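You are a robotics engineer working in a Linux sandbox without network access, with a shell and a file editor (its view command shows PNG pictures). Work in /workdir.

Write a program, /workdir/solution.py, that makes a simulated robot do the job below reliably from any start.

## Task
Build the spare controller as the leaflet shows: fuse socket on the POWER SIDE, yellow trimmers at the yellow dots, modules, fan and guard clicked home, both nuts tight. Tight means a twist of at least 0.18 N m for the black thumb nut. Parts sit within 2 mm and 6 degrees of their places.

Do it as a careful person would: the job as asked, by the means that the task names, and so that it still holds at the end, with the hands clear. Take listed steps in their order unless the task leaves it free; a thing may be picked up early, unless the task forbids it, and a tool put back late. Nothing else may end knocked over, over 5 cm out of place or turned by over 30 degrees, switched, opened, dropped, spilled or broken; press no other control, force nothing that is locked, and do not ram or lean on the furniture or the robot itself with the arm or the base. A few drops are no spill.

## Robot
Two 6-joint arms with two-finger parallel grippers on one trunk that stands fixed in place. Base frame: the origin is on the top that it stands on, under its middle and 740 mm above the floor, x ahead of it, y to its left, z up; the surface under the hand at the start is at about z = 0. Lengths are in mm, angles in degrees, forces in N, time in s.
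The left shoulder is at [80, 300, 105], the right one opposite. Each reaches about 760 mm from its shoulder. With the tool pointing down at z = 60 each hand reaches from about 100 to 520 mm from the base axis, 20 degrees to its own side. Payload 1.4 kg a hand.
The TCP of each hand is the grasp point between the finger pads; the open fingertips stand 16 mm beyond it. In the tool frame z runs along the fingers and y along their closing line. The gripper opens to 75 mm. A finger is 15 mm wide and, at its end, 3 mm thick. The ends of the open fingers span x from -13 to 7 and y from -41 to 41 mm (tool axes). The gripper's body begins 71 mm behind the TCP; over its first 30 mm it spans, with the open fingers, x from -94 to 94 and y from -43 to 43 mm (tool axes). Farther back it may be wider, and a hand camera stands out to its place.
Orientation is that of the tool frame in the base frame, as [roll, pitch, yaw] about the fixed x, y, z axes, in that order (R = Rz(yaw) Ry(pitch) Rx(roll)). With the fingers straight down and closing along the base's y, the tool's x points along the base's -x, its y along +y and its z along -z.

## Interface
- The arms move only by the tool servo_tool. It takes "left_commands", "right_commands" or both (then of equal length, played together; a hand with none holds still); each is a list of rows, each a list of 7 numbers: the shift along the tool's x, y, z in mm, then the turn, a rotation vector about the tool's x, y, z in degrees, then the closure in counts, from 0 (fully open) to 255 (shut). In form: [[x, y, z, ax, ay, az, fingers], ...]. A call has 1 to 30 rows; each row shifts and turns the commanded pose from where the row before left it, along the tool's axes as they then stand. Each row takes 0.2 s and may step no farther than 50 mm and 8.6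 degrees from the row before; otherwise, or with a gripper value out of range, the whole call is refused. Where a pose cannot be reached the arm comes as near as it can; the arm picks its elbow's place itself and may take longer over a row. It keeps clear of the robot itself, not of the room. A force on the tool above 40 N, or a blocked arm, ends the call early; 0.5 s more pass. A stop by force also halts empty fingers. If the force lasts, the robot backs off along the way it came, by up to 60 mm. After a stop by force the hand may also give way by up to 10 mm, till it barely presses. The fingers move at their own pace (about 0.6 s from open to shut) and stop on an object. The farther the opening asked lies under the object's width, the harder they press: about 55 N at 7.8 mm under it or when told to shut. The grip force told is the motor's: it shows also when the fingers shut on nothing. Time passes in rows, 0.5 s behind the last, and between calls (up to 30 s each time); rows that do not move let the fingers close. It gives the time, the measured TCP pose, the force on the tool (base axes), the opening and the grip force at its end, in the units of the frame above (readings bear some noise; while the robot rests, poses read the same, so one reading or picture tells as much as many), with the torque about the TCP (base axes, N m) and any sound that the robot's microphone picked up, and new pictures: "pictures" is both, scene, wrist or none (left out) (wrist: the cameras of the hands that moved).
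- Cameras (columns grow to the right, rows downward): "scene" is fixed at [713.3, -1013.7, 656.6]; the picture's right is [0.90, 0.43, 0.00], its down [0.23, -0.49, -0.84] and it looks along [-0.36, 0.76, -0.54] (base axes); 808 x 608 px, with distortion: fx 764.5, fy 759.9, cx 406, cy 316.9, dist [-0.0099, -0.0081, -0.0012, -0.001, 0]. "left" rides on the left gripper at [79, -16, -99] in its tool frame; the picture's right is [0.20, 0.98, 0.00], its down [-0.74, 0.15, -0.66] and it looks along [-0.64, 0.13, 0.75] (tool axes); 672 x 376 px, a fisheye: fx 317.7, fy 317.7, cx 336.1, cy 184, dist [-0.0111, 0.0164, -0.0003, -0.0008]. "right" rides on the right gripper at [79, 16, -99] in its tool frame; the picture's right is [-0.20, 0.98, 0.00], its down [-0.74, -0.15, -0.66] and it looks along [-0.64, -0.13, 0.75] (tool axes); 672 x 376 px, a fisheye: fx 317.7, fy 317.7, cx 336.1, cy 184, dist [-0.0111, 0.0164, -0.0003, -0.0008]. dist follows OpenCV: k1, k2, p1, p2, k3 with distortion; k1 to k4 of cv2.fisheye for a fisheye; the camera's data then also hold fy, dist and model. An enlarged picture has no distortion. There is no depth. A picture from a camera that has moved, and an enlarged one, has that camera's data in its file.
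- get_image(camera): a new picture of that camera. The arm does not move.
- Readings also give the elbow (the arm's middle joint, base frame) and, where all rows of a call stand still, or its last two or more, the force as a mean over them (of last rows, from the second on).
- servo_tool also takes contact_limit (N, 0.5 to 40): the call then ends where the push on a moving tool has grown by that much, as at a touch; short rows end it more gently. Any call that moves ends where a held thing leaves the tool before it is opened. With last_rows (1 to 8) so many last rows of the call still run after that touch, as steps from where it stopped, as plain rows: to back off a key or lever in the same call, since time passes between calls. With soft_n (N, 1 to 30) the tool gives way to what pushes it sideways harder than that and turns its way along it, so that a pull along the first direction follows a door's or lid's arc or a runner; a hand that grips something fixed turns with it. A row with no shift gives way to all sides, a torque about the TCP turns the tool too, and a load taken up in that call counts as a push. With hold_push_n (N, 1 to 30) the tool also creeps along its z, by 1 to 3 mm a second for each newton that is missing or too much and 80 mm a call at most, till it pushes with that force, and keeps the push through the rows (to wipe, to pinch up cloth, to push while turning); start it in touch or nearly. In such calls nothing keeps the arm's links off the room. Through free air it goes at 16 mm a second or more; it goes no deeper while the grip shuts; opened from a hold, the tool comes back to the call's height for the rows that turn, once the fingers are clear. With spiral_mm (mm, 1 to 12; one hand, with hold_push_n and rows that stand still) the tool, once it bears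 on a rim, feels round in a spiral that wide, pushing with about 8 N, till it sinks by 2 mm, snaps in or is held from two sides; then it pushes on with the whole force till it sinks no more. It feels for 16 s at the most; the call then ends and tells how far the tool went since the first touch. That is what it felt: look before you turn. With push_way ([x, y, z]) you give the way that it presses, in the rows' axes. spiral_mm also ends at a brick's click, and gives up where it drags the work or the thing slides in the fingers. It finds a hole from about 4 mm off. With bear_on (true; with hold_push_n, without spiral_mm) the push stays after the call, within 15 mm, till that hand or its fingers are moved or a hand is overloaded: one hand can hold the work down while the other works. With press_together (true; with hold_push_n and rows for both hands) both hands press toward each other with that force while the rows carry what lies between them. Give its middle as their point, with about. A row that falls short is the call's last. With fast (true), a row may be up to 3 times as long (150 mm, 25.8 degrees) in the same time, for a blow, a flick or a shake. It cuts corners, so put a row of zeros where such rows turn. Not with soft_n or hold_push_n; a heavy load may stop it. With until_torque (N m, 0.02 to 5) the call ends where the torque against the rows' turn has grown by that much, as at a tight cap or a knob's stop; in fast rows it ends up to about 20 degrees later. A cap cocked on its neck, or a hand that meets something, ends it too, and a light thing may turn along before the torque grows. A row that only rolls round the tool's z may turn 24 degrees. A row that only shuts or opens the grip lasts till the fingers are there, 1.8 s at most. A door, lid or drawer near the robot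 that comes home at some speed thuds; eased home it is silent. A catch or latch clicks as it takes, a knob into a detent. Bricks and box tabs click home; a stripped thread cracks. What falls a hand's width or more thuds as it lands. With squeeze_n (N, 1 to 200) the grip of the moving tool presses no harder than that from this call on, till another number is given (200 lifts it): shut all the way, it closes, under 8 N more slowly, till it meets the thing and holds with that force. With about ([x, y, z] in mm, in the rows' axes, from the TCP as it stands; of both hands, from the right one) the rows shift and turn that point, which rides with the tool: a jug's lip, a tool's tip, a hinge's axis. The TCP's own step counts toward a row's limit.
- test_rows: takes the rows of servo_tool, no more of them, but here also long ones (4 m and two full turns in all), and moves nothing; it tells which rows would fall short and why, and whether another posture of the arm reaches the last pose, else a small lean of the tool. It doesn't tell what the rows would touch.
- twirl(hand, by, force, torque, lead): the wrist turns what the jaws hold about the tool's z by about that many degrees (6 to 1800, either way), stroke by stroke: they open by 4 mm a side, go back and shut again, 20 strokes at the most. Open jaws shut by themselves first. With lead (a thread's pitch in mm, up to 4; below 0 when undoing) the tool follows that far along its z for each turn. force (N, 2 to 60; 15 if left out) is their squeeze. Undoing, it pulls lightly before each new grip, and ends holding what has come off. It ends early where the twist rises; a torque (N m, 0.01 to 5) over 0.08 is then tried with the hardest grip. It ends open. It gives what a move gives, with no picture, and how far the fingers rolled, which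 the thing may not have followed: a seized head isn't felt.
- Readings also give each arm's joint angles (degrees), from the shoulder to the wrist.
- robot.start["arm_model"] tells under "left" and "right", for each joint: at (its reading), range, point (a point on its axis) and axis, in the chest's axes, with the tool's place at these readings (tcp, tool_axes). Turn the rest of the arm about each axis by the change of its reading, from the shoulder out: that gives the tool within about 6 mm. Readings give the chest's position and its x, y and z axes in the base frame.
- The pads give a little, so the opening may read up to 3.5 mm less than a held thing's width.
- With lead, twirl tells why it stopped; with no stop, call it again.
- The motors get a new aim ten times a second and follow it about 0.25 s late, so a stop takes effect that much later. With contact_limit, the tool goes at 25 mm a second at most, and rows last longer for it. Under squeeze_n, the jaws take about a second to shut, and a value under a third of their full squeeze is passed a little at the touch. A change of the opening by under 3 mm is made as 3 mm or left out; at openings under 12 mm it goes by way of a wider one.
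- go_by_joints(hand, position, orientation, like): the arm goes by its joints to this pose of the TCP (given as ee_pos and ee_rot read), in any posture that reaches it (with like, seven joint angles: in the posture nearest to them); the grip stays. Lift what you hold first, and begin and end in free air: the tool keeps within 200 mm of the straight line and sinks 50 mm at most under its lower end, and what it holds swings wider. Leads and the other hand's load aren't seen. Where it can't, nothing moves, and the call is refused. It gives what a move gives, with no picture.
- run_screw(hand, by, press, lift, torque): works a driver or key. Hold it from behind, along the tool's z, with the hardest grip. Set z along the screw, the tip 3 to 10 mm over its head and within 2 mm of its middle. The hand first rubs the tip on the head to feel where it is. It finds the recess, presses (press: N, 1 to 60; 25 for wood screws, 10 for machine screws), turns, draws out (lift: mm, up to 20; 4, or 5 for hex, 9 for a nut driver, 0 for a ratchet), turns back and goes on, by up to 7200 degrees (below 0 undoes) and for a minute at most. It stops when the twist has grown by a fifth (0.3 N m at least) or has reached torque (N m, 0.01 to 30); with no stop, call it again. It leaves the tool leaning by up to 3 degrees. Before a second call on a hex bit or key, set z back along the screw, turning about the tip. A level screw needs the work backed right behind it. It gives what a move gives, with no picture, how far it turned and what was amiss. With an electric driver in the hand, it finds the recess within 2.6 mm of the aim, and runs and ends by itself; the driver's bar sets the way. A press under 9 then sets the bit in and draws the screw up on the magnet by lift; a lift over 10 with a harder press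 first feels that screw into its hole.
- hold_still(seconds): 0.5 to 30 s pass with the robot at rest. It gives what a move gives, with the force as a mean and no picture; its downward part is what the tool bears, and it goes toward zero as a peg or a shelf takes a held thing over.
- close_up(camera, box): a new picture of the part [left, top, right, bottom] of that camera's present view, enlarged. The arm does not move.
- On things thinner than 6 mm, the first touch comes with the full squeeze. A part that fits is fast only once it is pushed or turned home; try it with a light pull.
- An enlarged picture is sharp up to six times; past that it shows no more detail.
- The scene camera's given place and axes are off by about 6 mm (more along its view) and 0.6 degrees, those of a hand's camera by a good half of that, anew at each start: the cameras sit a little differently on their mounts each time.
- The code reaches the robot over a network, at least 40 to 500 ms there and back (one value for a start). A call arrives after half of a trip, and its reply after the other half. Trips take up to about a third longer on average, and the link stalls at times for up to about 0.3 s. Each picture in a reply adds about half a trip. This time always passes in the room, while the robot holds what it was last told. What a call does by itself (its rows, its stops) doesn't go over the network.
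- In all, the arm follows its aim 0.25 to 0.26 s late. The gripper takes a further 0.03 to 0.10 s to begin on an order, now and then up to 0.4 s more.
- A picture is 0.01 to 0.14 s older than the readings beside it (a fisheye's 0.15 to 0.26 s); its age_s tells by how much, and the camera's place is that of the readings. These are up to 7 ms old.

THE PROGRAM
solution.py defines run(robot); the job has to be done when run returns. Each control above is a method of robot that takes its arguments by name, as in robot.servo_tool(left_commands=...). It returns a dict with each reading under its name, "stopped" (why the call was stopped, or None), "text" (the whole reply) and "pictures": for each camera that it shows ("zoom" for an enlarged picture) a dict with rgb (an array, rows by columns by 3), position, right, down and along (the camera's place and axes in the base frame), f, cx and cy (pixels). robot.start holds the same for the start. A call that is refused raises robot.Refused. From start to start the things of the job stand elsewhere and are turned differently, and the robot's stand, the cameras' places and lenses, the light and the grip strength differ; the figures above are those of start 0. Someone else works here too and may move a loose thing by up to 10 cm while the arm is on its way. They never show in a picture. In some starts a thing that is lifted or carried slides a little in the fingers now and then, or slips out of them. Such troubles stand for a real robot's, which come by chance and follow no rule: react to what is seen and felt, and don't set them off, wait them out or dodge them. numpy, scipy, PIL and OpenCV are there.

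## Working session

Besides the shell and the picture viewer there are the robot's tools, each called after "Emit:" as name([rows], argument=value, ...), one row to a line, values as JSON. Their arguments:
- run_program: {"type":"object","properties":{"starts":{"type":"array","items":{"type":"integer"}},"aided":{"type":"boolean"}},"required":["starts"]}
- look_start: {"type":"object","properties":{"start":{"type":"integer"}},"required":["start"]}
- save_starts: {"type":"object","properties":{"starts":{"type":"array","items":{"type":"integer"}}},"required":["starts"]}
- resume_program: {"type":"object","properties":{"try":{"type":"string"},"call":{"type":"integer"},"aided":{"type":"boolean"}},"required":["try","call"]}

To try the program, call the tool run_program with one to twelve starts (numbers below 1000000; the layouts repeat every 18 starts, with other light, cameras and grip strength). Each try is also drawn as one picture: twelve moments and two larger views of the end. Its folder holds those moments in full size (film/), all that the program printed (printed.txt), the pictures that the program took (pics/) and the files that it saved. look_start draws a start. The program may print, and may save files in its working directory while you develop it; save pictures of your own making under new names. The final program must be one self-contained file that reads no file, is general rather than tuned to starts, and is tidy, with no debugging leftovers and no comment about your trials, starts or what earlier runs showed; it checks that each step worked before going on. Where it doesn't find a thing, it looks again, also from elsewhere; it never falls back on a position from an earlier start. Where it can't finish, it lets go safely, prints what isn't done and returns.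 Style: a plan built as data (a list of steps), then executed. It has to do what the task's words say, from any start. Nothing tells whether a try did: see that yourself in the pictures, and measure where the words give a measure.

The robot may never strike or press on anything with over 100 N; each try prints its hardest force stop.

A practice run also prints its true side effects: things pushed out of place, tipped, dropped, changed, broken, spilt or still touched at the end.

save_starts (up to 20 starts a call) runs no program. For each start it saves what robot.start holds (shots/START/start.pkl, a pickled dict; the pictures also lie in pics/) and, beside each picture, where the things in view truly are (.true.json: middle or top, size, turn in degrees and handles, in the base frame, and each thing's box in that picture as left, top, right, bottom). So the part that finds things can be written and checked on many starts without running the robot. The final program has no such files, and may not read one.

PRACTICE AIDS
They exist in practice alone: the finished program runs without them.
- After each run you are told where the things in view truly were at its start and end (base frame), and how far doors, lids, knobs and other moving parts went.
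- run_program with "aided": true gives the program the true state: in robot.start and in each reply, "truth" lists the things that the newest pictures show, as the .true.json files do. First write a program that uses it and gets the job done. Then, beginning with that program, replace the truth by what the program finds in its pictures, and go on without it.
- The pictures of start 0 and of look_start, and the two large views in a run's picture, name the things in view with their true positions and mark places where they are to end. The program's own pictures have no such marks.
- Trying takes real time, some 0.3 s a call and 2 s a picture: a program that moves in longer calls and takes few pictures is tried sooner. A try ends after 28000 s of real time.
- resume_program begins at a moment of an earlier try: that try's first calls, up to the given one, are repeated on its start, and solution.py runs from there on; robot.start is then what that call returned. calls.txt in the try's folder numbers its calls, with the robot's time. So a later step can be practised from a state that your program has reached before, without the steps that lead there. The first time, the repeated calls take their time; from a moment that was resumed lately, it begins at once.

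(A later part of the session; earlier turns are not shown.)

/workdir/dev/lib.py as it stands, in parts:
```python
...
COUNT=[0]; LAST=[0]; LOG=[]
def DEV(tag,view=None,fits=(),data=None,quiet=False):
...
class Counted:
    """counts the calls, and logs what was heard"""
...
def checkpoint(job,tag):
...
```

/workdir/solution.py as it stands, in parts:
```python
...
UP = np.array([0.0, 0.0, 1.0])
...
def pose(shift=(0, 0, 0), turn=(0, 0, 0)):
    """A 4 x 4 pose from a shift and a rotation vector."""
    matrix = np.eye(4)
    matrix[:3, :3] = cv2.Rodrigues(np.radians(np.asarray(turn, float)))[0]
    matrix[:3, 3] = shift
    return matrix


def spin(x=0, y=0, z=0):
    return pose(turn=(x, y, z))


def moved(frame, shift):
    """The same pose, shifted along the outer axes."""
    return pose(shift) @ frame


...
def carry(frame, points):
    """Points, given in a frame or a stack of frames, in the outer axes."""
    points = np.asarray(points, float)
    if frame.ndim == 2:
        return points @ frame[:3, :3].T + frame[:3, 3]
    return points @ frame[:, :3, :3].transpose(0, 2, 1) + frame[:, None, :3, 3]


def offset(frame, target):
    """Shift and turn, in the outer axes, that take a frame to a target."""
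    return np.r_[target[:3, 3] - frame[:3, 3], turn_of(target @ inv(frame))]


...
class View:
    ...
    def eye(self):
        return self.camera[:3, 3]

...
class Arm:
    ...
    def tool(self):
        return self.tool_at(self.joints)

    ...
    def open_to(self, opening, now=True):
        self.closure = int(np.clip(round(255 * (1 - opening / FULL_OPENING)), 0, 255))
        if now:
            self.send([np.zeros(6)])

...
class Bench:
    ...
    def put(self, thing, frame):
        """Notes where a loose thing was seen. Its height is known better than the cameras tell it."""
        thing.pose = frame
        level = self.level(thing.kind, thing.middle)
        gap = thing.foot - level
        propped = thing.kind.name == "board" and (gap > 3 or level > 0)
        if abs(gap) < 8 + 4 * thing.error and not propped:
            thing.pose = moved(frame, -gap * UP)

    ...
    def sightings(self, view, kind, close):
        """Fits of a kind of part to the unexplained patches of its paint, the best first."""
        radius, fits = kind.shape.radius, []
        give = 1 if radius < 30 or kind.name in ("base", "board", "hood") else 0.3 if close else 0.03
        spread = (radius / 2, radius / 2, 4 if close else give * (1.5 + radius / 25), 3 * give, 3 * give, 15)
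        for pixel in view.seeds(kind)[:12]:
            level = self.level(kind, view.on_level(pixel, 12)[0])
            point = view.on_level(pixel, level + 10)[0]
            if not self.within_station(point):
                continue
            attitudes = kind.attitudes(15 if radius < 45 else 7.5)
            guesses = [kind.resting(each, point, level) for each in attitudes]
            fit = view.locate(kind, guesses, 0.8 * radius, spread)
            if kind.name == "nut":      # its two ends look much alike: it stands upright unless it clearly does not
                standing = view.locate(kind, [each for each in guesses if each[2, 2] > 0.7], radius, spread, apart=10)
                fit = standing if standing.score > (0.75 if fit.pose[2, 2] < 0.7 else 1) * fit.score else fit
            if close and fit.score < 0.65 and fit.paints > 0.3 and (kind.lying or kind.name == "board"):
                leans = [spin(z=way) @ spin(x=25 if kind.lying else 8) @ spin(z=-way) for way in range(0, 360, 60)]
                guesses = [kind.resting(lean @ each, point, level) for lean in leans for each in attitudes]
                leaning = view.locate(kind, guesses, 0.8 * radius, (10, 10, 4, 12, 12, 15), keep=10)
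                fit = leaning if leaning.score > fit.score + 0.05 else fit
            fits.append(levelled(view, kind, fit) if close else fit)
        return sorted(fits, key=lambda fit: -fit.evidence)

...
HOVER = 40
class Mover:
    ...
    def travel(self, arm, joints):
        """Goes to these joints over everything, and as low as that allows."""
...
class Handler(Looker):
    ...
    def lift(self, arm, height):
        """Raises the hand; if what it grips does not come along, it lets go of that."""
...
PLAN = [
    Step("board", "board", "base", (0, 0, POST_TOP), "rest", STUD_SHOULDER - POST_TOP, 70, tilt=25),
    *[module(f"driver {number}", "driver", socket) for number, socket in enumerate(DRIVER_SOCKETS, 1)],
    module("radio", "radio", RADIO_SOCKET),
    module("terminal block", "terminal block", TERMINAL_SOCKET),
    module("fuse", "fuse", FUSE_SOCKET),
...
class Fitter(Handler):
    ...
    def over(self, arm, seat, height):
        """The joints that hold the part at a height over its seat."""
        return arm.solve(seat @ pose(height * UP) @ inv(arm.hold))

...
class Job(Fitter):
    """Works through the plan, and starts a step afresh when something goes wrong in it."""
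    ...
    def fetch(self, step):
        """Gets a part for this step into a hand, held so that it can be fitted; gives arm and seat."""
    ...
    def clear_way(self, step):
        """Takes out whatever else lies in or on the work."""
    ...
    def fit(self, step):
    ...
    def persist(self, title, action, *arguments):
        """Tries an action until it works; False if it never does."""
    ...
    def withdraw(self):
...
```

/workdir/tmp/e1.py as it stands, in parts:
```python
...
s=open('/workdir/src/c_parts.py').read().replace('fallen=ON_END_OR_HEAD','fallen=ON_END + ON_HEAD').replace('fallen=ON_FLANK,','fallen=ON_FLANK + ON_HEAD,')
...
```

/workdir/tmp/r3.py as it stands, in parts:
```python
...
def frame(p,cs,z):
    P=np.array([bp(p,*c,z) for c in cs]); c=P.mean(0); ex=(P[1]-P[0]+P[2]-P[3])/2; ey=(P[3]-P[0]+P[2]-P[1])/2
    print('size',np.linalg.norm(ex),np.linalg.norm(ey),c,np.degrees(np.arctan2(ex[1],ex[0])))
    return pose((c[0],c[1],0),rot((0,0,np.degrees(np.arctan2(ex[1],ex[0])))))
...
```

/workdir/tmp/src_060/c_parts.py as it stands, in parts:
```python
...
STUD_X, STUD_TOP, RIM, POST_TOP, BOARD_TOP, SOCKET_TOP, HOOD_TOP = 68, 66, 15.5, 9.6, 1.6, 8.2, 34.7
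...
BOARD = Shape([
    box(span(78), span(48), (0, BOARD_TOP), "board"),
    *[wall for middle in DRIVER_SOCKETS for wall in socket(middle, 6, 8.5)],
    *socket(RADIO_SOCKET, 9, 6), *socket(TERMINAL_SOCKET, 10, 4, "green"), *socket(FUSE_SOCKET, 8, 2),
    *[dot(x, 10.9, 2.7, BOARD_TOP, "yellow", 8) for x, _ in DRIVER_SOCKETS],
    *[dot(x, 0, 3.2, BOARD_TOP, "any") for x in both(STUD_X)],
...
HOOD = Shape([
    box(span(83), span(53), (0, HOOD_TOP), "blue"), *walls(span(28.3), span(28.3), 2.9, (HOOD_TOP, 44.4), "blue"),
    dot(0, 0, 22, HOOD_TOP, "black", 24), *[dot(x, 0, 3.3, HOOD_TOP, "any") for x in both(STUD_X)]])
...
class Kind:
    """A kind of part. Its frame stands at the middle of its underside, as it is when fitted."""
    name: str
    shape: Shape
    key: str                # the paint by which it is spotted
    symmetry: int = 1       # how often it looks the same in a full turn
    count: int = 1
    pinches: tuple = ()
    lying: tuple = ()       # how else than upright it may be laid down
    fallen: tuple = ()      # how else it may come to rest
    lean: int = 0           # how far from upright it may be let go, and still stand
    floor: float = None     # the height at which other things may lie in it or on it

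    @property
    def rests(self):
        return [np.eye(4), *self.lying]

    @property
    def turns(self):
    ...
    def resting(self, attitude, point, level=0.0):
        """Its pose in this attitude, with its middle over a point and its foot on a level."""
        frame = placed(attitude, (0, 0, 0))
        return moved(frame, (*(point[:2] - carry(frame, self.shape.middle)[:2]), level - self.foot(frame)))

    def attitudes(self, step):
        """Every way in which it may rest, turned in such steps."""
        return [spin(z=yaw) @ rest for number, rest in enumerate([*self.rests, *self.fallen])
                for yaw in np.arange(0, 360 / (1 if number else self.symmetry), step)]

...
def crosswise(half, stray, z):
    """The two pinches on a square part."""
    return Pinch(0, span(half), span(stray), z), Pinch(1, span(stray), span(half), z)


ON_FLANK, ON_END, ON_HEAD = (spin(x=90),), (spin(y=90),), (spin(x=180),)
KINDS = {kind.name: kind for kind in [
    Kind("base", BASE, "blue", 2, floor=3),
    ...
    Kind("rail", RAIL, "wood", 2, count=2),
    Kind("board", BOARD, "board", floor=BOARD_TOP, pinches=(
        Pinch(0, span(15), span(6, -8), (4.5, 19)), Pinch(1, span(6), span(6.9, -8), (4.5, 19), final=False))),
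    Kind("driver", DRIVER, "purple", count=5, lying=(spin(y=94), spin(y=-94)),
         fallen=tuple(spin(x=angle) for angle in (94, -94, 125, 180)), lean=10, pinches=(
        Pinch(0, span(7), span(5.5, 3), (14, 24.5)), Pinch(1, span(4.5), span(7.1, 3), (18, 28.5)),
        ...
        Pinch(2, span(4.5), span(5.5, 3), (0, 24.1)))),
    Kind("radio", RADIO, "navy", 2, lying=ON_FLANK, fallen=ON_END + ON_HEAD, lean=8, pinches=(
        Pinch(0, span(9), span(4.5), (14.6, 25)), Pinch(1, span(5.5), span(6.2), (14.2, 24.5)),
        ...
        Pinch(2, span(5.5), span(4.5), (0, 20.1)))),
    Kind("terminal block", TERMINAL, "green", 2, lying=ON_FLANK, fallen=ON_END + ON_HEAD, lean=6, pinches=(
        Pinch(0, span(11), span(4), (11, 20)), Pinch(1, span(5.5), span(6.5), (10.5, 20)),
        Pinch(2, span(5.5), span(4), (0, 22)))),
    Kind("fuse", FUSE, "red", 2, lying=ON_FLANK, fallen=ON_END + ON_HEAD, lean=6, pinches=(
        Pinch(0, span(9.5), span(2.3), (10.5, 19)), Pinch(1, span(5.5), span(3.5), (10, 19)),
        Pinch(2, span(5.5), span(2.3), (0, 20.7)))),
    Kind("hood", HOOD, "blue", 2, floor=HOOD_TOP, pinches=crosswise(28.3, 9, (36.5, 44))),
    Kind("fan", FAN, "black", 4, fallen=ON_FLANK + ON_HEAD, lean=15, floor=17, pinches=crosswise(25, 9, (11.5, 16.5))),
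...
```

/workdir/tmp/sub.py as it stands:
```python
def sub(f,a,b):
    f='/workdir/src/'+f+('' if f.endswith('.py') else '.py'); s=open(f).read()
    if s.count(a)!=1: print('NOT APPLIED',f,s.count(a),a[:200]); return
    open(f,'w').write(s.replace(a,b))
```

View /workdir/tmp/a.png

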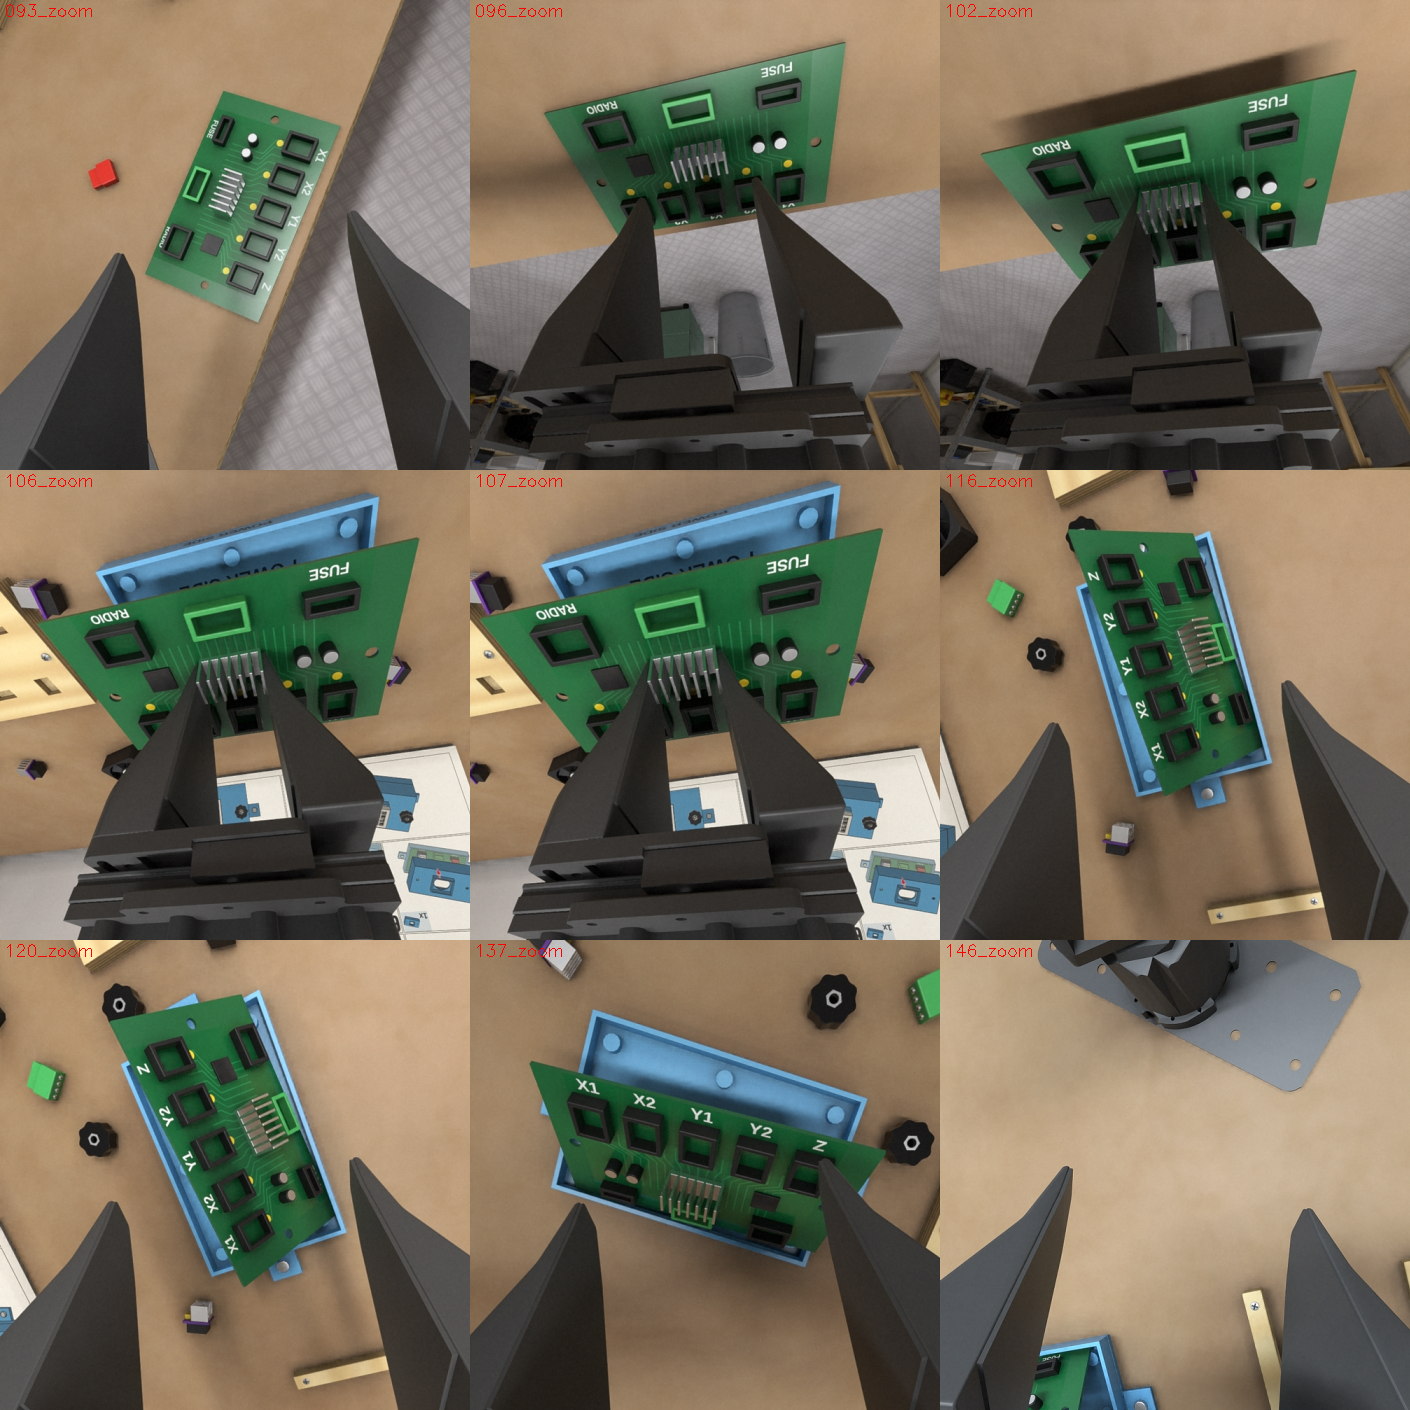

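```bash
cd /workdir && sed -n 150,470p src/d_view.py
```

```text
    @property
    def merit(self):
        """Its score for a thing that was expected there, whose paints count for less."""
        return self.edges * self.paints ** 0.5

    @property
    def likely(self):
        return self.merit > 0.45 or self.score > 0.38 or self.edges > 0.74


class View:
    """An enlarged picture, free of distortion, and the pose of its camera."""

    def __init__(self, picture, camera, grey):
        self.rgb = np.uint16(picture["rgb"] * SHADES)
        self.lens = lens_matrix(picture)
        self.focal, self.centre = self.lens[0, 0], self.lens[:2, 2]
        self.size = np.array(self.rgb.shape[1::-1])
        self.camera, self.grey, self.blurs = camera, np.float32(grey), {}
        self.arms, self.blockers = [], []       # the shapes and poses of the arms, and of all that hides things

    @property
    def eye(self):
        return self.camera[:3, 3]

    def blurred(self, width):
        width = 2 ** (round(2 * np.log2(width)) / 2)
        if width not in self.blurs:
            self.blurs[width] = cv2.GaussianBlur(self.rgb, (0, 0), width)
        return self.blurs[width]

    def tones_at(self, pixels, blur=0.8):
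        return tones(lookup(self.blurred(blur), pixels)) - self.grey

    def project(self, points):
        seen = carry(inv(self.camera), points)
        return self.centre + self.focal * seen[..., :2] / np.maximum(seen[..., 2:], 1)

    def rays(self, pixels):
        rays = np.c_[(pixels - self.centre) / self.focal, np.ones(len(pixels))]
        return rays / norm(rays, axis=1)[:, None] @ self.camera[:3, :3].T

    def on_level(self, pixels, height):
        rays = self.rays(np.atleast_2d(pixels))
        return self.eye + rays * ((height - self.eye[2]) / np.minimum(rays[:, 2:], -1e-3))

    def scale(self, point):
        """Pixels to a millimetre at a point."""
        return self.focal / max(carry(inv(self.camera), point)[2], 1)

    def inside(self, pixels, margin=0):
        return ((pixels >= margin) & (pixels <= self.size - 1 - margin)).all(-1)

    def cast(self, shape, frame, pixels):
        return shape.cast(carry(inv(frame), self.eye), self.rays(pixels) @ frame[:3, :3])

    def hidden(self, pixels, depth):
        """Where a known thing stands nearer than these depths."""
        covered = np.zeros(len(pixels), bool)
        for shape, frame in self.blockers:
            covered |= self.cast(shape, frame, pixels)[0] < depth
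        return covered

    def outline(self, shape, frame, samples):
        """Samples of the edges that show: edge, share along it, normal, and the paint each side."""
        eye = carry(inv(frame), self.eye)
        normals = shape.normals[shape.sides]
        facing = (normals * (eye - shape.edges[:, :1])).sum(2) > 0
        sharp = (normals[:, 0] * normals[:, 1]).sum(1) < 0.6
        ends = self.project(carry(frame, shape.edges.reshape(-1, 3))).reshape(-1, 2, 2)
        lengths = norm(ends[:, 1] - ends[:, 0], axis=1)
        lengths *= (facing[:, 0] != facing[:, 1]) | (facing.all(1) & sharp)
        lengths = np.where(lengths > 1.5, np.minimum(lengths, self.size.max()), 0)
        marks = np.arange(0.5, samples) * lengths.sum() / samples
        edge = np.minimum(np.searchsorted(lengths.cumsum(), marks), len(lengths) - 1)
        share = 1 - (lengths.cumsum()[edge] - marks) / (lengths[edge] + 1e-9)
        share = np.clip(share, 0.06, 0.94)
        points = shape.edges[edge, 0] + share[:, None] * np.diff(shape.edges[edge], axis=1)[:, 0]
        pixels, depth = self.project(carry(frame, points)), norm(points - eye, axis=1)
        along = (ends[edge, 1] - ends[edge, 0]) / (lengths[edge, None] + 1e-9)
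        across = along[:, ::-1] * (1, -1)
        depths, faces = zip(*(self.cast(shape, frame, pixels + side * across) for side in (-0.3, 0.3)))
        slack = 0.25 + 2.5 / self.scale(carry(frame, shape.middle))
        shows = abs(np.minimum(*depths) - depth) < slack
        beside = [self.cast(shape, frame, pixels + side * across) for side in (-2.0, 2.0)]
        paints = np.array([np.where(face < 0, ANY, shape.paints[face]) for _, face in beside]).T
        bend = (shape.normals[faces[0]] * shape.normals[faces[1]]).sum(1)
        step = abs(np.minimum(depths[0], 1e5) - np.minimum(depths[1], 1e5))
        shows &= (paints[:, 0] != paints[:, 1]) | (bend < 0.6) | (step > 2 * slack)
        clear = shows & self.inside(pixels, 3)
        for side in (-3.0, 3.0):
            clear[clear] = ~self.hidden((pixels + side * across)[clear], depth[clear])
        return edge[clear], share[clear], across[clear], paints[clear], clear.sum() / max(shows.sum(), 1)

    def find_edges(self, pixels, across, paints, reach):
        """Along each normal: how far off the likeliest edges lie, their merits and their strengths."""
        stride = max(1.0, round(reach / 14))
        steps = np.arange(-np.ceil(reach / stride) - 3, np.ceil(reach / stride) + 4) * stride
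        lines = pixels[:, None] + steps[:, None] * across[:, None]
        along = 1.5 * stride * across[:, None, ::-1] * (1, -1)
        image = self.blurred(0.7 * stride)
        colours = sum(lookup(image, lines + side * along) for side in (-1, 0, 1)) / 3
        slope = norm(colours[:, 2:] - colours[:, :-2], axis=2) / (colours[:, 1:-1].mean(2) + 40)
        strength = slope[:, 2:-2]
        peak = (strength >= slope[:, 1:-3]) & (strength > slope[:, 3:-1]) & (strength > 0.03)
        tone = tones(colours) - self.grey
        merit = peak * strength / (strength + 0.12)
        differ = paints[:, :1] != paints[:, 1:]
        for side, (own, far) in enumerate(((tone[:, 1:-5], tone[:, 5:-1]), (tone[:, 5:-1], tone[:, 1:-5]))):
            paint = paints[:, side, None]
            good, other = likeness(own, paint), likeness(far, paint)
            merit *= np.where(differ & (paint != ANY), (0.2 + 0.8 * good) * (1 - 0.7 * other), 1)
        rows = np.arange(len(pixels))[:, None]
        best = np.argsort(-merit * np.exp(-0.5 * (steps[3:-3] / reach) ** 2), 1)[:, :4]
        before, at, after = (slope[rows, best + k] for k in (1, 2, 3))
        fine = np.clip(0.5 * (before - after) / np.minimum(before - 2 * at + after, -1e-6), -0.5, 0.5)
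        return steps[3 + best] + fine * stride, merit[rows, best], (merit[rows, best] > 0) * at / (at + 0.12)

    def refine(self, shape, guess, spread, reach, samples=900, axes=np.eye(4), start=None):
        """Fits the shape's edges, within reach (mm) of a start, to a guess with this spread (mm, degrees)."""
        pivot, prior = pose(shape.middle), inv(scatter_of(spread, axes) @ scatter_of(spread, axes).T)
        frame, scale = guess if start is None else start, self.scale(carry(guess, shape.middle))
        reach = float(np.clip(reach * scale, 3, 48))
        for reach in [reach] + [r for r in (28, 14, 7) if r < reach] + [3]:
            edge, share, across, paints, shown = self.outline(shape, frame, samples if reach < 4 else min(samples, 350))
            if len(edge) < 15:
                return Fit(guess)
            points = carry(frame, shape.edge_points(edge, share, carry(inv(frame), self.eye)))
            pixels = self.project(points)
            levers = np.c_[across * self.focal, ((self.centre - pixels) * across).sum(1)] @ self.camera[:3, :3].T
            levers /= carry(inv(self.camera), points)[:, 2:]
            rates = np.c_[levers, np.radians(np.cross(points - carry(frame, shape.middle), levers))]
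            worth = np.where(paints[:, 0] != paints[:, 1], 1.0, 0.3)
            step, hessian, miss, strength = best_step(
                rates, worth, *self.find_edges(pixels, across, paints, reach), reach,
                prior, offset(frame @ pivot, guess @ pivot))
            frame = nudged(frame @ pivot, step) @ inv(pivot)
        beyond = pixels + max(3, 1.2 * scale) * across * np.where(paints[:, :1] == ANY, -1, 1)
        spill = likeness(self.tones_at(beyond), paints.min(1)) * ((paints == ANY).sum(1) == 1)
        edges = (abs(miss) < max(1.2, 0.25 * scale)) * np.minimum(strength / 0.45, 1) * (1 - 0.8 * spill)
        return Fit(frame, np.average(edges, weights=worth), self.agreement(shape, frame), shown, inv(hessian))

    def hunt(self, shape, guess, spread, starts=(), axes=np.eye(4)):
        """Refines from many starts, as edges that run side by side lead a single fit astray."""
        pivot, scatter, random = pose(shape.middle), scatter_of(spread, axes), np.random.default_rng(0)

        def attempt(start):
            fit = self.refine(shape, guess, spread, 1.6, 300, axes, start)
            stray = np.linalg.solve(scatter, offset(guess @ pivot, fit.pose @ pivot))
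            return fit.merit - 0.004 * stray @ stray, fit

        best = max(map(attempt, [guess, *starts]), key=lambda each: each[0])
        for width in np.linspace(1.2, 0.4, 36):
            if best[1].edges < (0.92 if width > 0.9 else 0.85):
                start = nudged(best[1].pose @ pivot, scatter @ random.normal(size=6) * width) @ inv(pivot)
                best = max(best, attempt(start), key=lambda each: each[0])
        return self.refine(shape, guess, spread, 0.5, axes=axes, start=best[1].pose)

    def mend(self, shape, fit, spread):
        """Tries other distances and leans about one corner at a time, as a poor fit is often right in part."""
        random = np.random.default_rng(0)
        for _ in range(120):
            if 0 < fit.edges < 0.78:
                corner = carry(fit.pose, random.choice(shape.corners))
                shift = (corner - self.eye) * random.normal(0, 0.04)
                start = pose(corner + shift, random.normal(0, 2, 3)) @ pose(-corner) @ fit.pose
                fit = max(fit, self.refine(shape, start, spread, 3, 300), key=lambda each: each.merit)
        return self.refine(shape, fit.pose, spread, 0.5) if fit.edges else fit

    def agreement(self, shape, frame):
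        """How well the shape's paints show where this pose puts them."""
        corners = self.project(carry(frame, shape.corners))
        low, high = np.clip([corners.min(0), corners.max(0)], 0, self.size - 1)
        pixels = np.stack(np.meshgrid(*np.linspace(low, high, 44).T), -1).reshape(-1, 2)
        depth, face = self.cast(shape, frame, pixels)
        shows = (face >= 0) & (shape.paints[face] != ANY)
        shows[shows] = ~self.hidden(pixels[shows], depth[shows])
        if shows.sum() < 10:
            return 0.0
        paints = shape.paints[face[shows]]
        good = np.minimum(1.5 * likeness(self.tones_at(pixels[shows]), paints), 1)
        return np.average(good, weights=np.bincount(paints)[paints] ** -0.5)

    def search(self, shape, guesses, reach, cells=26):
        """Slides the shape's painted image over the picture; gives the shifted guesses, best first."""
        middle = carry(guesses[0], shape.middle)
        cell = 2 * shape.radius * self.scale(middle) / cells
        half, slide = cells // 2 + 3, int(np.ceil(reach * self.scale(middle) / cell))
        steps = np.arange(-half - slide, half + slide + 1) * cell
        field_ = self.project(middle) + np.stack(np.meshgrid(steps, steps), -1)
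        tone = self.tones_at(field_, max(0.5, 0.25 * cell))
        flat = field_.reshape(-1, 2)
        known = self.inside(flat) & ~self.hidden(flat, norm(middle - self.eye) - shape.radius / 3)
        known = known.reshape(tone.shape[:2])
        paints = np.setdiff1d(shape.paints, ANY)
        maps = {paint: np.float32(known * (np.minimum(1.5 * likeness(tone, paint), 1) - 0.4))
                for paint in paints}
        own = np.max([maps[paint] for paint in paints], 0)
        window = field_[slide:len(steps) - slide, slide:len(steps) - slide] - self.project(middle)
        results = []
        for guess in guesses:
            anchor = carry(guess, shape.middle)
            face = self.cast(shape, guess, window.reshape(-1, 2) + self.project(anchor))[1]
            drawn = np.where(face < 0, -1, shape.paints[face]).reshape(window.shape[:2])
            halo = np.float32(cv2.dilate(np.uint8(drawn >= 0), np.ones((5, 5))) & (drawn < 0))
            score = -0.4 * cv2.matchTemplate(own, halo / max(halo.sum(), 1), cv2.TM_CCORR)
            areas = {paint: (drawn == paint).sum() for paint in paints}
            total = sum(area ** 0.5 for area in areas.values())
            for paint, area in areas.items():
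                if area:
                    mask = np.float32((drawn == paint) / area ** 0.5 / total)
                    score += cv2.matchTemplate(maps[paint], mask, cv2.TM_CCORR)
            row, column = np.unravel_index(score.argmax(), score.shape)
            spot = self.on_level(field_[row + half, column + half], anchor[2])[0]
            results.append((score[row, column], moved(guess, spot - anchor)))
        return sorted(results, key=lambda result: -result[0])

    def locate(self, kind, guesses, reach, spread, keep=8, apart=20):
        """The best fit of a part that lies within reach of one of these guesses."""
        starts, best, most = [], None, 0.0
        for score, start in self.search(kind.shape, guesses, reach):
            if score > 0.1 and len(starts) < keep and all(kind.apart(start, other) > apart for other in starts):
                starts.append(start)
                fit = self.refine(kind.shape, start, spread, 1.5 + kind.shape.radius / 10, 300)
                if fit.score + score > most:
                    best, most = fit.pose, fit.score + score
        return self.refine(kind.shape, best, spread, 1 + kind.shape.radius / 30) if starts else Fit(guesses[0])

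    def covered(self, paints=None, margin=3.0):
        """The pixels that known things take up, or those of their solids that have these paints."""
        mask = np.zeros(self.rgb.shape[:2], np.uint8)
        for shape, frame in self.blockers:
            for solid in shape.solids:
                corners = carry(frame, np.r_[solid.foot, solid.top])
                depth = carry(inv(self.camera), corners)[:, 2] - 40
                if (paints is None or solid.paint in paints) and depth.max() > 0:
                    cuts = [a + (b - a) * s / (s - t) for a, s in zip(corners[depth > 0], depth[depth > 0])
                            for b, t in zip(corners[depth < 0], depth[depth < 0])]
                    pixels = self.project(np.array([*corners[depth > 0], *cuts]))
                    paint_over(mask, pixels, 1, min(margin * self.focal / (depth.max() + 40), 40))
        return mask > 0

    def painted(self, paint):
        """How well each pixel goes with a paint."""
        return np.concatenate([likeness(tones(band / SHADES) - self.grey, PAINT[paint])
                               for band in np.array_split(self.blurred(0.8), 20)])

    @cached_property
    def bench(self):
        return self.painted("bench")

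    def seeds(self, kind):
        """The pixels at the middle of such patches of the kind's paint as no known thing explains."""
        alike = "other", kind.key, {"green": "board", "white": "metal"}.get(kind.key)
        mask = self.painted(kind.key) > np.maximum(self.bench, 0.5)
        mask = np.uint8(mask & ~self.covered(alike))
        mask = cv2.morphologyEx(mask, cv2.MORPH_CLOSE, np.ones((7, 7)))
        _, _, boxes, middles = cv2.connectedComponentsWithStats(mask)
        sizes = [area / (self.scale(point) * kind.shape.radius) ** 2
                 for area, point in zip(boxes[:, 4], self.on_level(middles, 0))]
        return [middles[i] for i in np.argsort(sizes)[::-1] if i and 0.025 < sizes[i] < 6]
```

```bash
cd /workdir && cat dev/lib.py && cat src/i_move.py
```

```text
"""loads the source pieces into one namespace"""
import glob,os,re,time
T0=time.time()
def source(upto='z'):
    return ''.join(open(f).read() for f in sorted(glob.glob('/workdir/src/*.py')) if os.path.basename(f)[0]<=upto)
COUNT=[0]; LAST=[0]; LOG=[]
def DEV(tag,view=None,fits=(),data=None,quiet=False):
    if quiet is None: LAST[0]=data; return
    if tag=='set down': data=np.r_[data,LAST[0]]
    txt=tag+' '+' '.join(f'{f.edges:.2f}x{f.paints:.2f}/{f.shown:.2f}' for s,f in fits if f.spread is not None or len(fits)==1)
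    n=COUNT[0]
    if view is not None and not quiet and os.path.basename(os.getcwd())!='workdir':
        os.makedirs('v',exist_ok=True)
        cv2.imwrite(f'v/{n:04d}_{tag.replace(" ","_")}.jpg',draw(view,[(s,f.pose,c) for (s,f),c in zip(fits,[(0,255,255),(0,0,255)]+[(0,255,255)]*20)],1,f'{n} '+txt),[1,88])
        pickle.dump(dict(n=n,tag=tag,lens=view.lens,camera=view.camera,grey=view.grey,fits=[(NAMEOF.get(id(s)),f.pose) for s,f in fits],blockers=[(NAMEOF.get(id(s),s.solids),p) for s,p in view.blockers if s is not BACKDROP and s is not STAND and s not in ARM_LINKS],jpg=cv2.imencode('.jpg',np.uint8((view.rgb>>6).clip(0,255)),[1,96])[1]),open(f'v/{n:04d}.pkl','wb'))
    line=f'{n} {txt} '+(f'[wall {time.time()-T0:.0f} cpu {time.process_time():.0f} mem {__import__("resource").getrusage(0).ru_maxrss>>10}] ' if tag.startswith('CHECKP') else '')+('' if data is None else data if isinstance(data,str) else np.array2string(np.asarray(data,float),precision=1 if np.abs(data).max()>20 else 2,separator=' '))
    if os.path.basename(os.getcwd())!='workdir': open('log.txt','a').write(line+'\n')
    elif not quiet: print(line)
exec(compile(source(os.environ.get('UPTO','z')),'solution_src','exec'))
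import pickle,sys,time,json
np.set_printoptions(precision=2,suppress=True,linewidth=200)
def draw(v,items,sc=1.0,txt=''):
    im=cv2.resize(np.uint8((v.rgb[...,::-1]>>6).clip(0,255)),None,fx=sc,fy=sc,interpolation=cv2.INTER_AREA if sc<1 else cv2.INTER_CUBIC)
    for shape,T,col in items:
        e,s,a,p,_=v.outline(shape,T,2500)
        if len(e)==0: continue
        px=(v.project(carry(T,shape.edge_points(e,s,carry(inv(T),v.eye))))+.5)*sc-.5
        for u,w in np.round(px).astype(int):
            if 0<=w<im.shape[0] and 0<=u<im.shape[1]: im[w,u]=col
    for k,t in enumerate(txt.split('\n')): cv2.putText(im,t,(3,13+14*k),0,.45,(255,255,255),1)
    return im
def mont(ims, cols, out='/workdir/tmp/a.png'):
    h=max(i.shape[0] for i in ims); w=max(i.shape[1] for i in ims)
    M=np.zeros(((len(ims)+cols-1)//cols*h,cols*w,3),np.uint8)
    for k,i in enumerate(ims):
        r,c=divmod(k,cols); M[r*h:r*h+i.shape[0],c*w:c*w+i.shape[1]]=i
    cv2.imwrite(out,M)
def readT(r,h):
    T=pose(r[h+'_ee_pos']); T[:3,:3]=Rotation.from_euler('xyz',r[h+'_ee_rot'],degrees=True).as_matrix(); return T
def whites(start):
    d=pickle.load(open(f'/workdir/shots/{start}/start.pkl','rb'))
    return {c:grey_tone(p['rgb']) for c,p in d['pictures'].items()}
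def truth(start):
    seen={}
    for c in ['scene','left','right']:
        for t in json.load(open(f'/workdir/shots/{start%18}/pics/000_{c}.true.json'))['things']: seen[(t['name'],tuple(t['centre']))]=t
    return list(seen.values())

NAMEOF={id(k.shape):n for n,k in KINDS.items()}
def load_view(run,n):
    d=pickle.load(open(f'{run}/v/{n:04d}.pkl','rb')); K=d['lens']
    v=View(dict(rgb=cv2.imdecode(d['jpg'],1),f=K[0,0],cx=K[0,2]+.5,cy=K[1,2]+.5),d['camera'],d['grey'])
    v.blockers=[(KINDS[s].shape if isinstance(s,str) else Shape(s),p) for s,p in d['blockers']]
    return v,d['fits']
class Counted:
    """counts the calls, and logs what was heard"""
    def __init__(s,robot): s.robot=robot; s.start=robot.start; s.Refused=robot.Refused
    def __getattr__(s,name):
        f=getattr(s.robot,name)
        def call(**k):
            r=f(**k); COUNT[0]+=1
            open('replies.txt','a').write(f'--- {COUNT[0]} {name} { {a:(b if not a.endswith("commands") else len(b)) for a,b in k.items()} }\n{r["text"]}\n')
            if name not in('close_up','get_image'):
                x=[l for l in r['text'].split('\n') if not re.match(r'(time_s|(left|right)_[a-z_ ]+:|chest|(left|right) joints allow|stops so far)',l) and l.strip()]
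                if x or r['stopped']: DEV('   >',data=name+' '+' | '.join(x)[:330]+(f" STOPPED {r['stopped']}"[:150] if r['stopped'] else ''))
            return r
        return call
def trouble_text(e):
    import traceback
    if isinstance(e,Trouble): return str(e)[:200]+' @ '+'>'.join(f.name for f in traceback.extract_tb(e.__traceback__))
    return 'EXC '+''.join(traceback.format_exception(e))[-1500:]
def checkpoint(job,tag):
    for a in job.arms: a.reply={k:v for k,v in a.reply.items() if k!='pictures'}
    b=job.bench; seen,bare=b.seen,b.bare; b.seen,b.bare=np.packbits(seen),np.packbits(bare)
    j=job.journey
    if not any(a.held for a in job.arms): job.journey=None
    job.was_clicked=job.robot.clicked
    class P(pickle.Pickler):
        def persistent_id(s,o): return o.name if isinstance(o,Kind) else 'LINK' if isinstance(o,Link) else None
    import gzip
    os.makedirs('c',exist_ok=True)
    with gzip.open(f'c/{COUNT[0]}.pkl','wb',1) as f: P(f).dump(job)
    b.seen,b.bare=seen,bare; job.journey=j
    DEV('CHECKPOINT '+tag,data=f"t={max(a.reply['time_s'] for a in job.arms):.0f}")
def restore(run,n,robot=None):
    import gzip
    link=Link(Counted(robot)) if robot else None
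    class U(pickle.Unpickler):
        def persistent_load(s,p): return link if p=='LINK' else KINDS[p]
    f=f'/workdir/runs/{run}/c/{n}.pkl'
    job=U(gzip.open(f,'rb') if open(f,'rb').read(2)==b'\x1f\x8b' else open(f,'rb')).load(); b=job.bench; COUNT[0]=n
    b.seen,b.bare=[np.unpackbits(x).reshape(MAP_SIZE[::-1])>0 for x in(b.seen,b.bare)]; job.robot=link
    for a in job.arms: a.robot=link
    if link: link.clicked=getattr(job,'was_clicked',False)
    for k,v in dict(troubles=0,drags=0,journey=None,offered=None).items():
        if not hasattr(job,k): setattr(job,k,v)
    if not hasattr(job,'scene'): job.scene=pickle.load(open('/workdir/shots/11/start.pkl','rb'))['pictures']['scene']
    return job
def steps_left(job):
    done={n:sum(t.seated for t in job.bench.all(n)) for n in KINDS}; out=[]
    for st in PLAN:
        if done[st.part]: done[st.part]-=1
        else: out.append(st)
    return out
def go_on(job,upto=None):
    for st in steps_left(job)[:upto]:
        if not job.persist(st.title,job.fit,st): print('FAILED',st.title); return False
    return True


# ---------------------------------------------------------------- moving about

HOVER = 40


class Mover:
    """Takes the arms from place to place, one at a time."""

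    def __init__(self, robot):
        self.robot, self.random = Link(robot), np.random.default_rng(0)
        self.arms = [Arm(self.robot, name) for name in ("left", "right")]
        self.bench = Bench(self.arms)

    def other(self, arm):
        return self.arms[arm is self.arms[0]]

    def go(self, arm, path, **options):
        self.other(arm).command = None
        if not arm.follow(path, **options):
            raise Trouble(f"the {arm.name} arm was stopped: {arm.reply['stopped'] or 'out of reach'}")

    def swing(self, arm, joints):
        """Goes to high joints by way of the folded posture, which clears everything on the bench."""
        turn = np.eye(6)[0]
        start = arm.rise(arm.joints, np.clip(260 - arm.tool[2, 3], 1, 170))[::-7][::-1]
        self.go(arm, [*start, FOLDED + start[-1] * turn, FOLDED + joints * turn, joints])

    def park(self, arm, joints=None):
        joints = arm.parked if joints is None else joints
        if abs(arm.joints - joints).max() > 8:
            self.swing(arm, joints)

    def headway(self, room, start, end):
        """The least height by which the hand and its load clear things between these joints."""
        arm = room.arm
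        way = np.linspace(start, end, 2 + int(abs(end - start).max() / 2))
        if arm.leeway(way).min() < min(0, arm.leeway(way[[0, -1]]).min()):
            return 0.0
        tools = arm.tool_at(way)
        opening = max(arm.opening, FULL_OPENING * (1 - arm.closure / 255))
        least = room.clearance(tools, *hand_skin(arm.side, round(opening))).min()
        return min(least, room.clearance(tools @ arm.hold, *crate(arm.held.kind, 0)).min()) if arm.held else least

    def low_way(self, arm, ups, downs):
        """The lowest clear path that goes up from one place, over, and down to another; or None."""
        heights = np.maximum(self.bench.heights(arm), 10)
        for margin, levels in ((12, (0, 2, 4, 7, 11)), (5, (0, 2, 4, 7, 11)), (12, (4, 7, 11, 16, 22, 30))):
            room = Room(arm, cv2.dilate(heights, np.ones((2 * margin + 1,) * 2)))
            for up, down in sorted(itertools.product(levels, repeat=2), key=sum):
                if self.headway(room, ups[up], downs[down]) > 14:
                    return ups[1:up + 1][::-3][::-1] + downs[down:0:-3] + downs[:1]
        return None

    def travel(self, arm, joints):
        """Goes to these joints over everything, and as low as that allows."""
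        if not np.isfinite(joints).all():
            raise Trouble(f"the {arm.name} arm is too short")
        self.park(self.other(arm))
        if arm.tool[2, 3] > 250 and abs(arm.joints[0] - joints[0]) > 60:
            self.swing(arm, FOLDED + joints * np.eye(6)[0])
        downs = arm.rise(joints, 240)
        path = self.low_way(arm, arm.rise(arm.joints, 240), downs)
        if path is None:
            self.swing(arm, downs[-1])
        self.go(arm, path or downs[::-3])
        DEV("lag", data=arm.command - arm.read_joints)
        arm.relax()

    def vantage(self, arm, point, distance, slant=0, liking=None):
        """Joints from which the hand's camera looks down on a point, if it can at this slant; or None."""
        tools = any_attitudes(self.random, 3000, 70)
        rays = tools[:, :3, :3] @ carry(placed(arm.mount, (0, 0, 0)), (0, -0.22, 0.975))
        distances = distance * (1 + 1.5 * self.random.uniform(size=len(tools)) ** 3)
        tools[:, :3, 3] = point - rays * distances[:, None] - tools[:, :3, :3] @ arm.mount[:3, 3]
        joints = arm.solve(tools)
        costs = (4 + slant / 5) * abs(np.cos(np.radians(slant)) + rays[:, 2]) + 2 * distances / distance
        costs += norm(joints - arm.joints, axis=1) / 150 if liking is None else liking(joints)
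        costs += np.maximum(-12 - joints[:, 1], 0) / 6      # the room behind the elbow is not charted
        able = np.flatnonzero((arm.leeway(joints) > 6) & (rays[:, 2] < -0.55))
        room = Room(arm, cv2.dilate(self.bench.heights(arm), np.ones((15, 15))))
        for i in able[np.argsort(costs[able])]:
            eye = point - rays[i] * distances[i]
            sight = np.linspace(eye, point - 40 * rays[i], 60)
            if self.headway(room, joints[i], joints[i]) > 20 and (on_map(room.heights, sight) < sight[:, 2] + 45).all():
                return joints[i]
        return None
```

```bash
cd /workdir && cat runs/060_start158/pics/116_zoom.json; grep -n "def grey_tone" -A14 src/d_view.py; grep -n "def view" -A22 src/e_arm.py; grep -n "def lens_matrix" -A8 src/*.py;  grep -n "def camera_pose\|def camera_of" -A8 src/*.py
```

```text
{"position": [312.7, -269.3, 303.5], "right": [-0.8806, -0.4217, -0.2163], "down": [-0.4542, 0.8812, 0.1311], "along": [0.1353, 0.2137, -0.9675], "f": 564.2, "cx": 336.1, "cy": 416.9, "age_s": 0.2}13:def grey_tone(rgb):
14-    """The tone of a grey as bright as the bench, which is the one large brown thing in view."""
15-    tone = tones(rgb[::4, ::4]).reshape(-1, 3)
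16-    brown = (abs(tone[:, 1] - 0.23) < 0.13) & (abs(tone[:, 2] + 0.3) < 0.15)
17-    return np.median(tone[brown], 0) + (0, -0.21, 0.25) if brown.mean() > 0.05 else None
18-
19-
20-def likeness(tone, paint):
21-    """From 0 to 1, how well tones go with a paint, or each with its own paint."""
22-    hue, spread, pale, deep, dark, bright = np.moveaxis(np.float32(list(PAINTS.values()))[paint], -1, 0)
23-    light, red, blue = np.moveaxis(tone, -1, 0)
24-    cosine, sine = np.cos(np.radians(hue)), np.sin(np.radians(hue))
25-    along, across = red * cosine + blue * sine, blue * cosine - red * sine
26-    glare = np.clip(1.6 * light - 0.15, 0, 0.55) * (pale > 0.24)       # which pales the vivid paints
27-    nearest = np.clip(along, pale * (1 - glare), deep)
256:    def view(self, point, radius):
257-        """An enlarged picture from the hand's camera of what lies within a radius of a point."""
258-        seen = carry(inv(self.tool @ self.mount), point)
259-        angle = np.arctan2(norm(seen[:2]), seen[2])
260-        bent = angle * np.polyval([*self.lens["dist"][::-1], 1], angle ** 2)
261-        middle = (self.lens["cx"], self.lens["cy"]) + self.lens["f"] * bent * seen[:2] / (norm(seen[:2]) + 1e-9)
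262-        size = np.array(self.lens["rgb"].shape[1::-1])
263-        half = np.clip(self.lens["f"] * np.arctan(radius / norm(seen)), 45, (250, size[1] / 2)).astype(int)
264-        middle = np.clip(middle, half, size - half).astype(int)
265-        frame = np.r_[middle - half, middle + half].tolist()
266-        picture = self.robot.close_up(camera=self.name, box=frame)["pictures"]["zoom"]
267-        camera = self.tool @ self.mount @ inv(self.read_pose @ self.given_mount) @ camera_pose(picture)
268-        return View(picture, camera, exposed(picture["rgb"], self.grey))
269-
270-    def find_mount(self):
271-        """Corrects the place of the hand's camera by where it sees the fingertips."""
272-        view, tool = self.view(self.tool[:3, 3], 60), self.tool
273-        view.size[1] = min(view.size[1], view.project(carry(tool, [(6, 45, -30), (6, -45, -30)]))[:, 1].min())
274-        shape = Shape(fingers(self.opening))
275-        starts = [tool @ pose(shift) for shift in np.r_[np.zeros((1, 3)), 4 * np.eye(3), -4 * np.eye(3)]]
276-        first = max((view.refine(shape, start, (4, 0.3), 5, 300) for start in starts), key=lambda fit: fit.score)
277-        fit = view.refine(shape, placed(tool, first.pose[:3, 3]), (2.5, 0.3), 1.5)
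278-        DEV("mount", view, [(shape, fit)], offset(np.eye(4), inv(tool) @ fit.pose))
src/d_view.py:58:def lens_matrix(picture, zoom=1.0):
src/d_view.py-59-    focal, cx, cy = (picture[name] * zoom for name in ("f", "cx", "cy"))
src/d_view.py-60-    return np.array([[focal, 0, cx - 0.5], [0, focal, cy - 0.5], [0, 0, 1]])
src/d_view.py-61-
src/d_view.py-62-
src/d_view.py-63-def scene_view(robot, zoom=2.5):
src/d_view.py-64-    """The scene camera's whole view, pieced together from enlarged tiles."""
src/d_view.py-65-    scene = robot.get_image(camera="scene")["pictures"]["scene"]
src/d_view.py-66-    size = np.array(scene["rgb"].shape[1::-1])
src/d_view.py:51:def camera_pose(picture):
src/d_view.py-52-    frame = pose(picture["position"])
src/d_view.py-53-    frame[:3, :3] = Rotation.from_matrix(
src/d_view.py-54-        np.c_[picture["right"], picture["down"], picture["along"]]).as_matrix()
src/d_view.py-55-    return frame
src/d_view.py-56-
src/d_view.py-57-
src/d_view.py-58-def lens_matrix(picture, zoom=1.0):
src/d_view.py-59-    focal, cx, cy = (picture[name] * zoom for name in ("f", "cx", "cy"))
```

```bash
cd /workdir/tmp && cat > e10.py <<'EOF'
from sub import sub
sub('c_parts','''    lean: int = 0  ''','''    propped: tuple = ()     # how it may lean on other things
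    lean: int = 0  ''')
sub('c_parts','''    def attitudes(self, step):
        """Every way in which it may rest, turned in such steps."""
        return [spin(z=yaw) @ rest for number''','''    def attitudes(self, step, lean=np.eye(4)):
        """Every way in which it may rest with this lean, turned in such steps."""
        return [spin(z=yaw) @ lean @ rest for number''')
sub('c_parts','''ON_FLANK, ON_END, ON_HEAD = (spin(x=90),), (spin(y=90),), (spin(x=180),)
''','''def aslant(angle, ways):
    """Leans by an angle, toward so many sides."""
    return tuple(spin(*carry(spin(z=360 * way / ways), (angle, 0, 0))) for way in range(ways))


ON_FLANK, ON_END, ON_HEAD, ASLANT = (spin(x=90),), (spin(y=90),), (spin(x=180),), aslant(25, 6)
''')
sub('c_parts','''Kind("board", BOARD, "board", floor=BOARD_TOP, pinches=(''','''Kind("board", BOARD, "board", propped=aslant(8, 6) + aslant(26, 8) + aslant(47, 2), floor=BOARD_TOP, pinches=(''')
sub('c_parts','''(94, -94, 125, 180)), lean=10''','''(94, -94, 125, 180)), propped=ASLANT, lean=10''')
sub('c_parts','''fallen=ON_END + ON_HEAD, lean=8''','''fallen=ON_END + ON_HEAD, propped=ASLANT, lean=8''')
sub('c_parts','''"green", 2, lying=ON_FLANK, fallen=ON_END + ON_HEAD, lean=6''','''"green", 2, lying=ON_FLANK, fallen=ON_END + ON_HEAD, propped=ASLANT, lean=6,
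        ''')
sub('c_parts','''"red", 2, lying=ON_FLANK, fallen=ON_END + ON_HEAD, lean=6''','''"red", 2, lying=ON_FLANK, fallen=ON_END + ON_HEAD, propped=ASLANT, lean=6''')
sub('c_parts','''Kind("hood", HOOD, "blue", 2, floor=HOOD_TOP, pinches=crosswise(28.3, 9, (36.5, 44))),''','''Kind("hood", HOOD, "blue", 2, propped=aslant(12, 6) + aslant(28, 8), floor=HOOD_TOP,
         pinches=crosswise(28.3, 9, (36.5, 44))),''')
sub('f_bench','''            if close and fit.score < 0.65 and fit.paints > 0.3 and (kind.lying or kind.name == "board"):
                leans = [spin(z=way) @ spin(x=25 if kind.lying else 8) @ spin(z=-way) for way in range(0, 360, 60)]
                guesses = [kind.resting(lean @ each, point, level) for lean in leans for each in attitudes]
''','''            if close and fit.score < 0.65 and fit.paints > 0.3 and kind.propped:
                guesses = [kind.resting(each, point, level)
                           for lean in kind.propped for each in kind.attitudes(step, lean)]
''')
sub('f_bench','''            attitudes = kind.attitudes(15 if radius < 45 else 7.5)
            guesses = [kind.resting(each, point, level) for each in attitudes]
''','''            guesses = [kind.resting(each, point, level) for each in kind.attitudes(step)]
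''')
sub('f_bench','''        radius, fits = kind.shape.radius, []
        give''','''        radius, fits = kind.shape.radius, []
        step = 15 if radius < 45 else 7.5
        give''')
sub('f_bench','''        propped = thing.kind.name == "board" and (gap > 3 or level > 0)
''','''        propped = {"board": gap > 3 or level > 0, "hood": level > 0 and frame[2, 2] < 0.99}.get(thing.kind.name)
''')
EOF
python e10.py && cd .. && grep -n "Kind(\"terminal" -A4 src/c_parts.py
cat > dev/exp3.py <<'EOF'
import sys; sys.path.insert(0,'/workdir/dev')
import lib,os,re
import numpy as np
from lib import *
class Limited(Counted):
    def __getattr__(s,name):
        if COUNT[0]>330: raise SystemExit
        return Counted.__getattr__(s,name)
def run(robot):
    try: work(robot)
    except SystemExit: print('cut short')
def work(robot):
    lib.ATTEMPTS=3
    start=int(os.getcwd().split('start')[-1]); rnd=np.random.default_rng(start)
    job=Job(Limited(robot)); job.persist('b',job.get_bearings)
    for n in ('board','hood'):
        step=next(s for s in PLAN if s.part==n)
        def drop():
            job.clear_way(step)
            arm,seat=job.fetch(step)
            off=pose(np.r_[rnd.normal(0,(14,14) if start%2 else (5,5)),0],(0,0,rnd.normal(0,6)))
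            DEV('DROP '+n,data=offset(np.eye(4),off))
            job.travel(arm,job.over(arm,seat@off,step.headroom))
            arm.open_to(arm.opening+12)
            th=arm.held; th.pose,arm.held=arm.tool@arm.hold,None
            th.pose,th.error=moved(th.pose,-th.foot*UP),20.0
            job.lift(arm,HOVER)
        job.persist('drop',drop)
        checkpoint(job,'dropped')
        if not job.persist(step.title,job.fit,step): break
        DEV('FITTED '+n)
    job.withdraw()
EOF
cp dev/exp3.py solution.py
```

```text
149:    Kind("terminal block", TERMINAL, "green", 2, lying=ON_FLANK, fallen=ON_END + ON_HEAD, propped=ASLANT, lean=6,
150-        , pinches=(
151-        Pinch(0, span(11), span(4), (11, 20)), Pinch(1, span(5.5), span(6.5), (10.5, 20)),
152-        Pinch(2, span(5.5), span(4), (0, 22)))),
153-    Kind("fuse", FUSE, "red", 2, lying=ON_FLANK, fallen=ON_END + ON_HEAD, propped=ASLANT, lean=6, pinches=(
```

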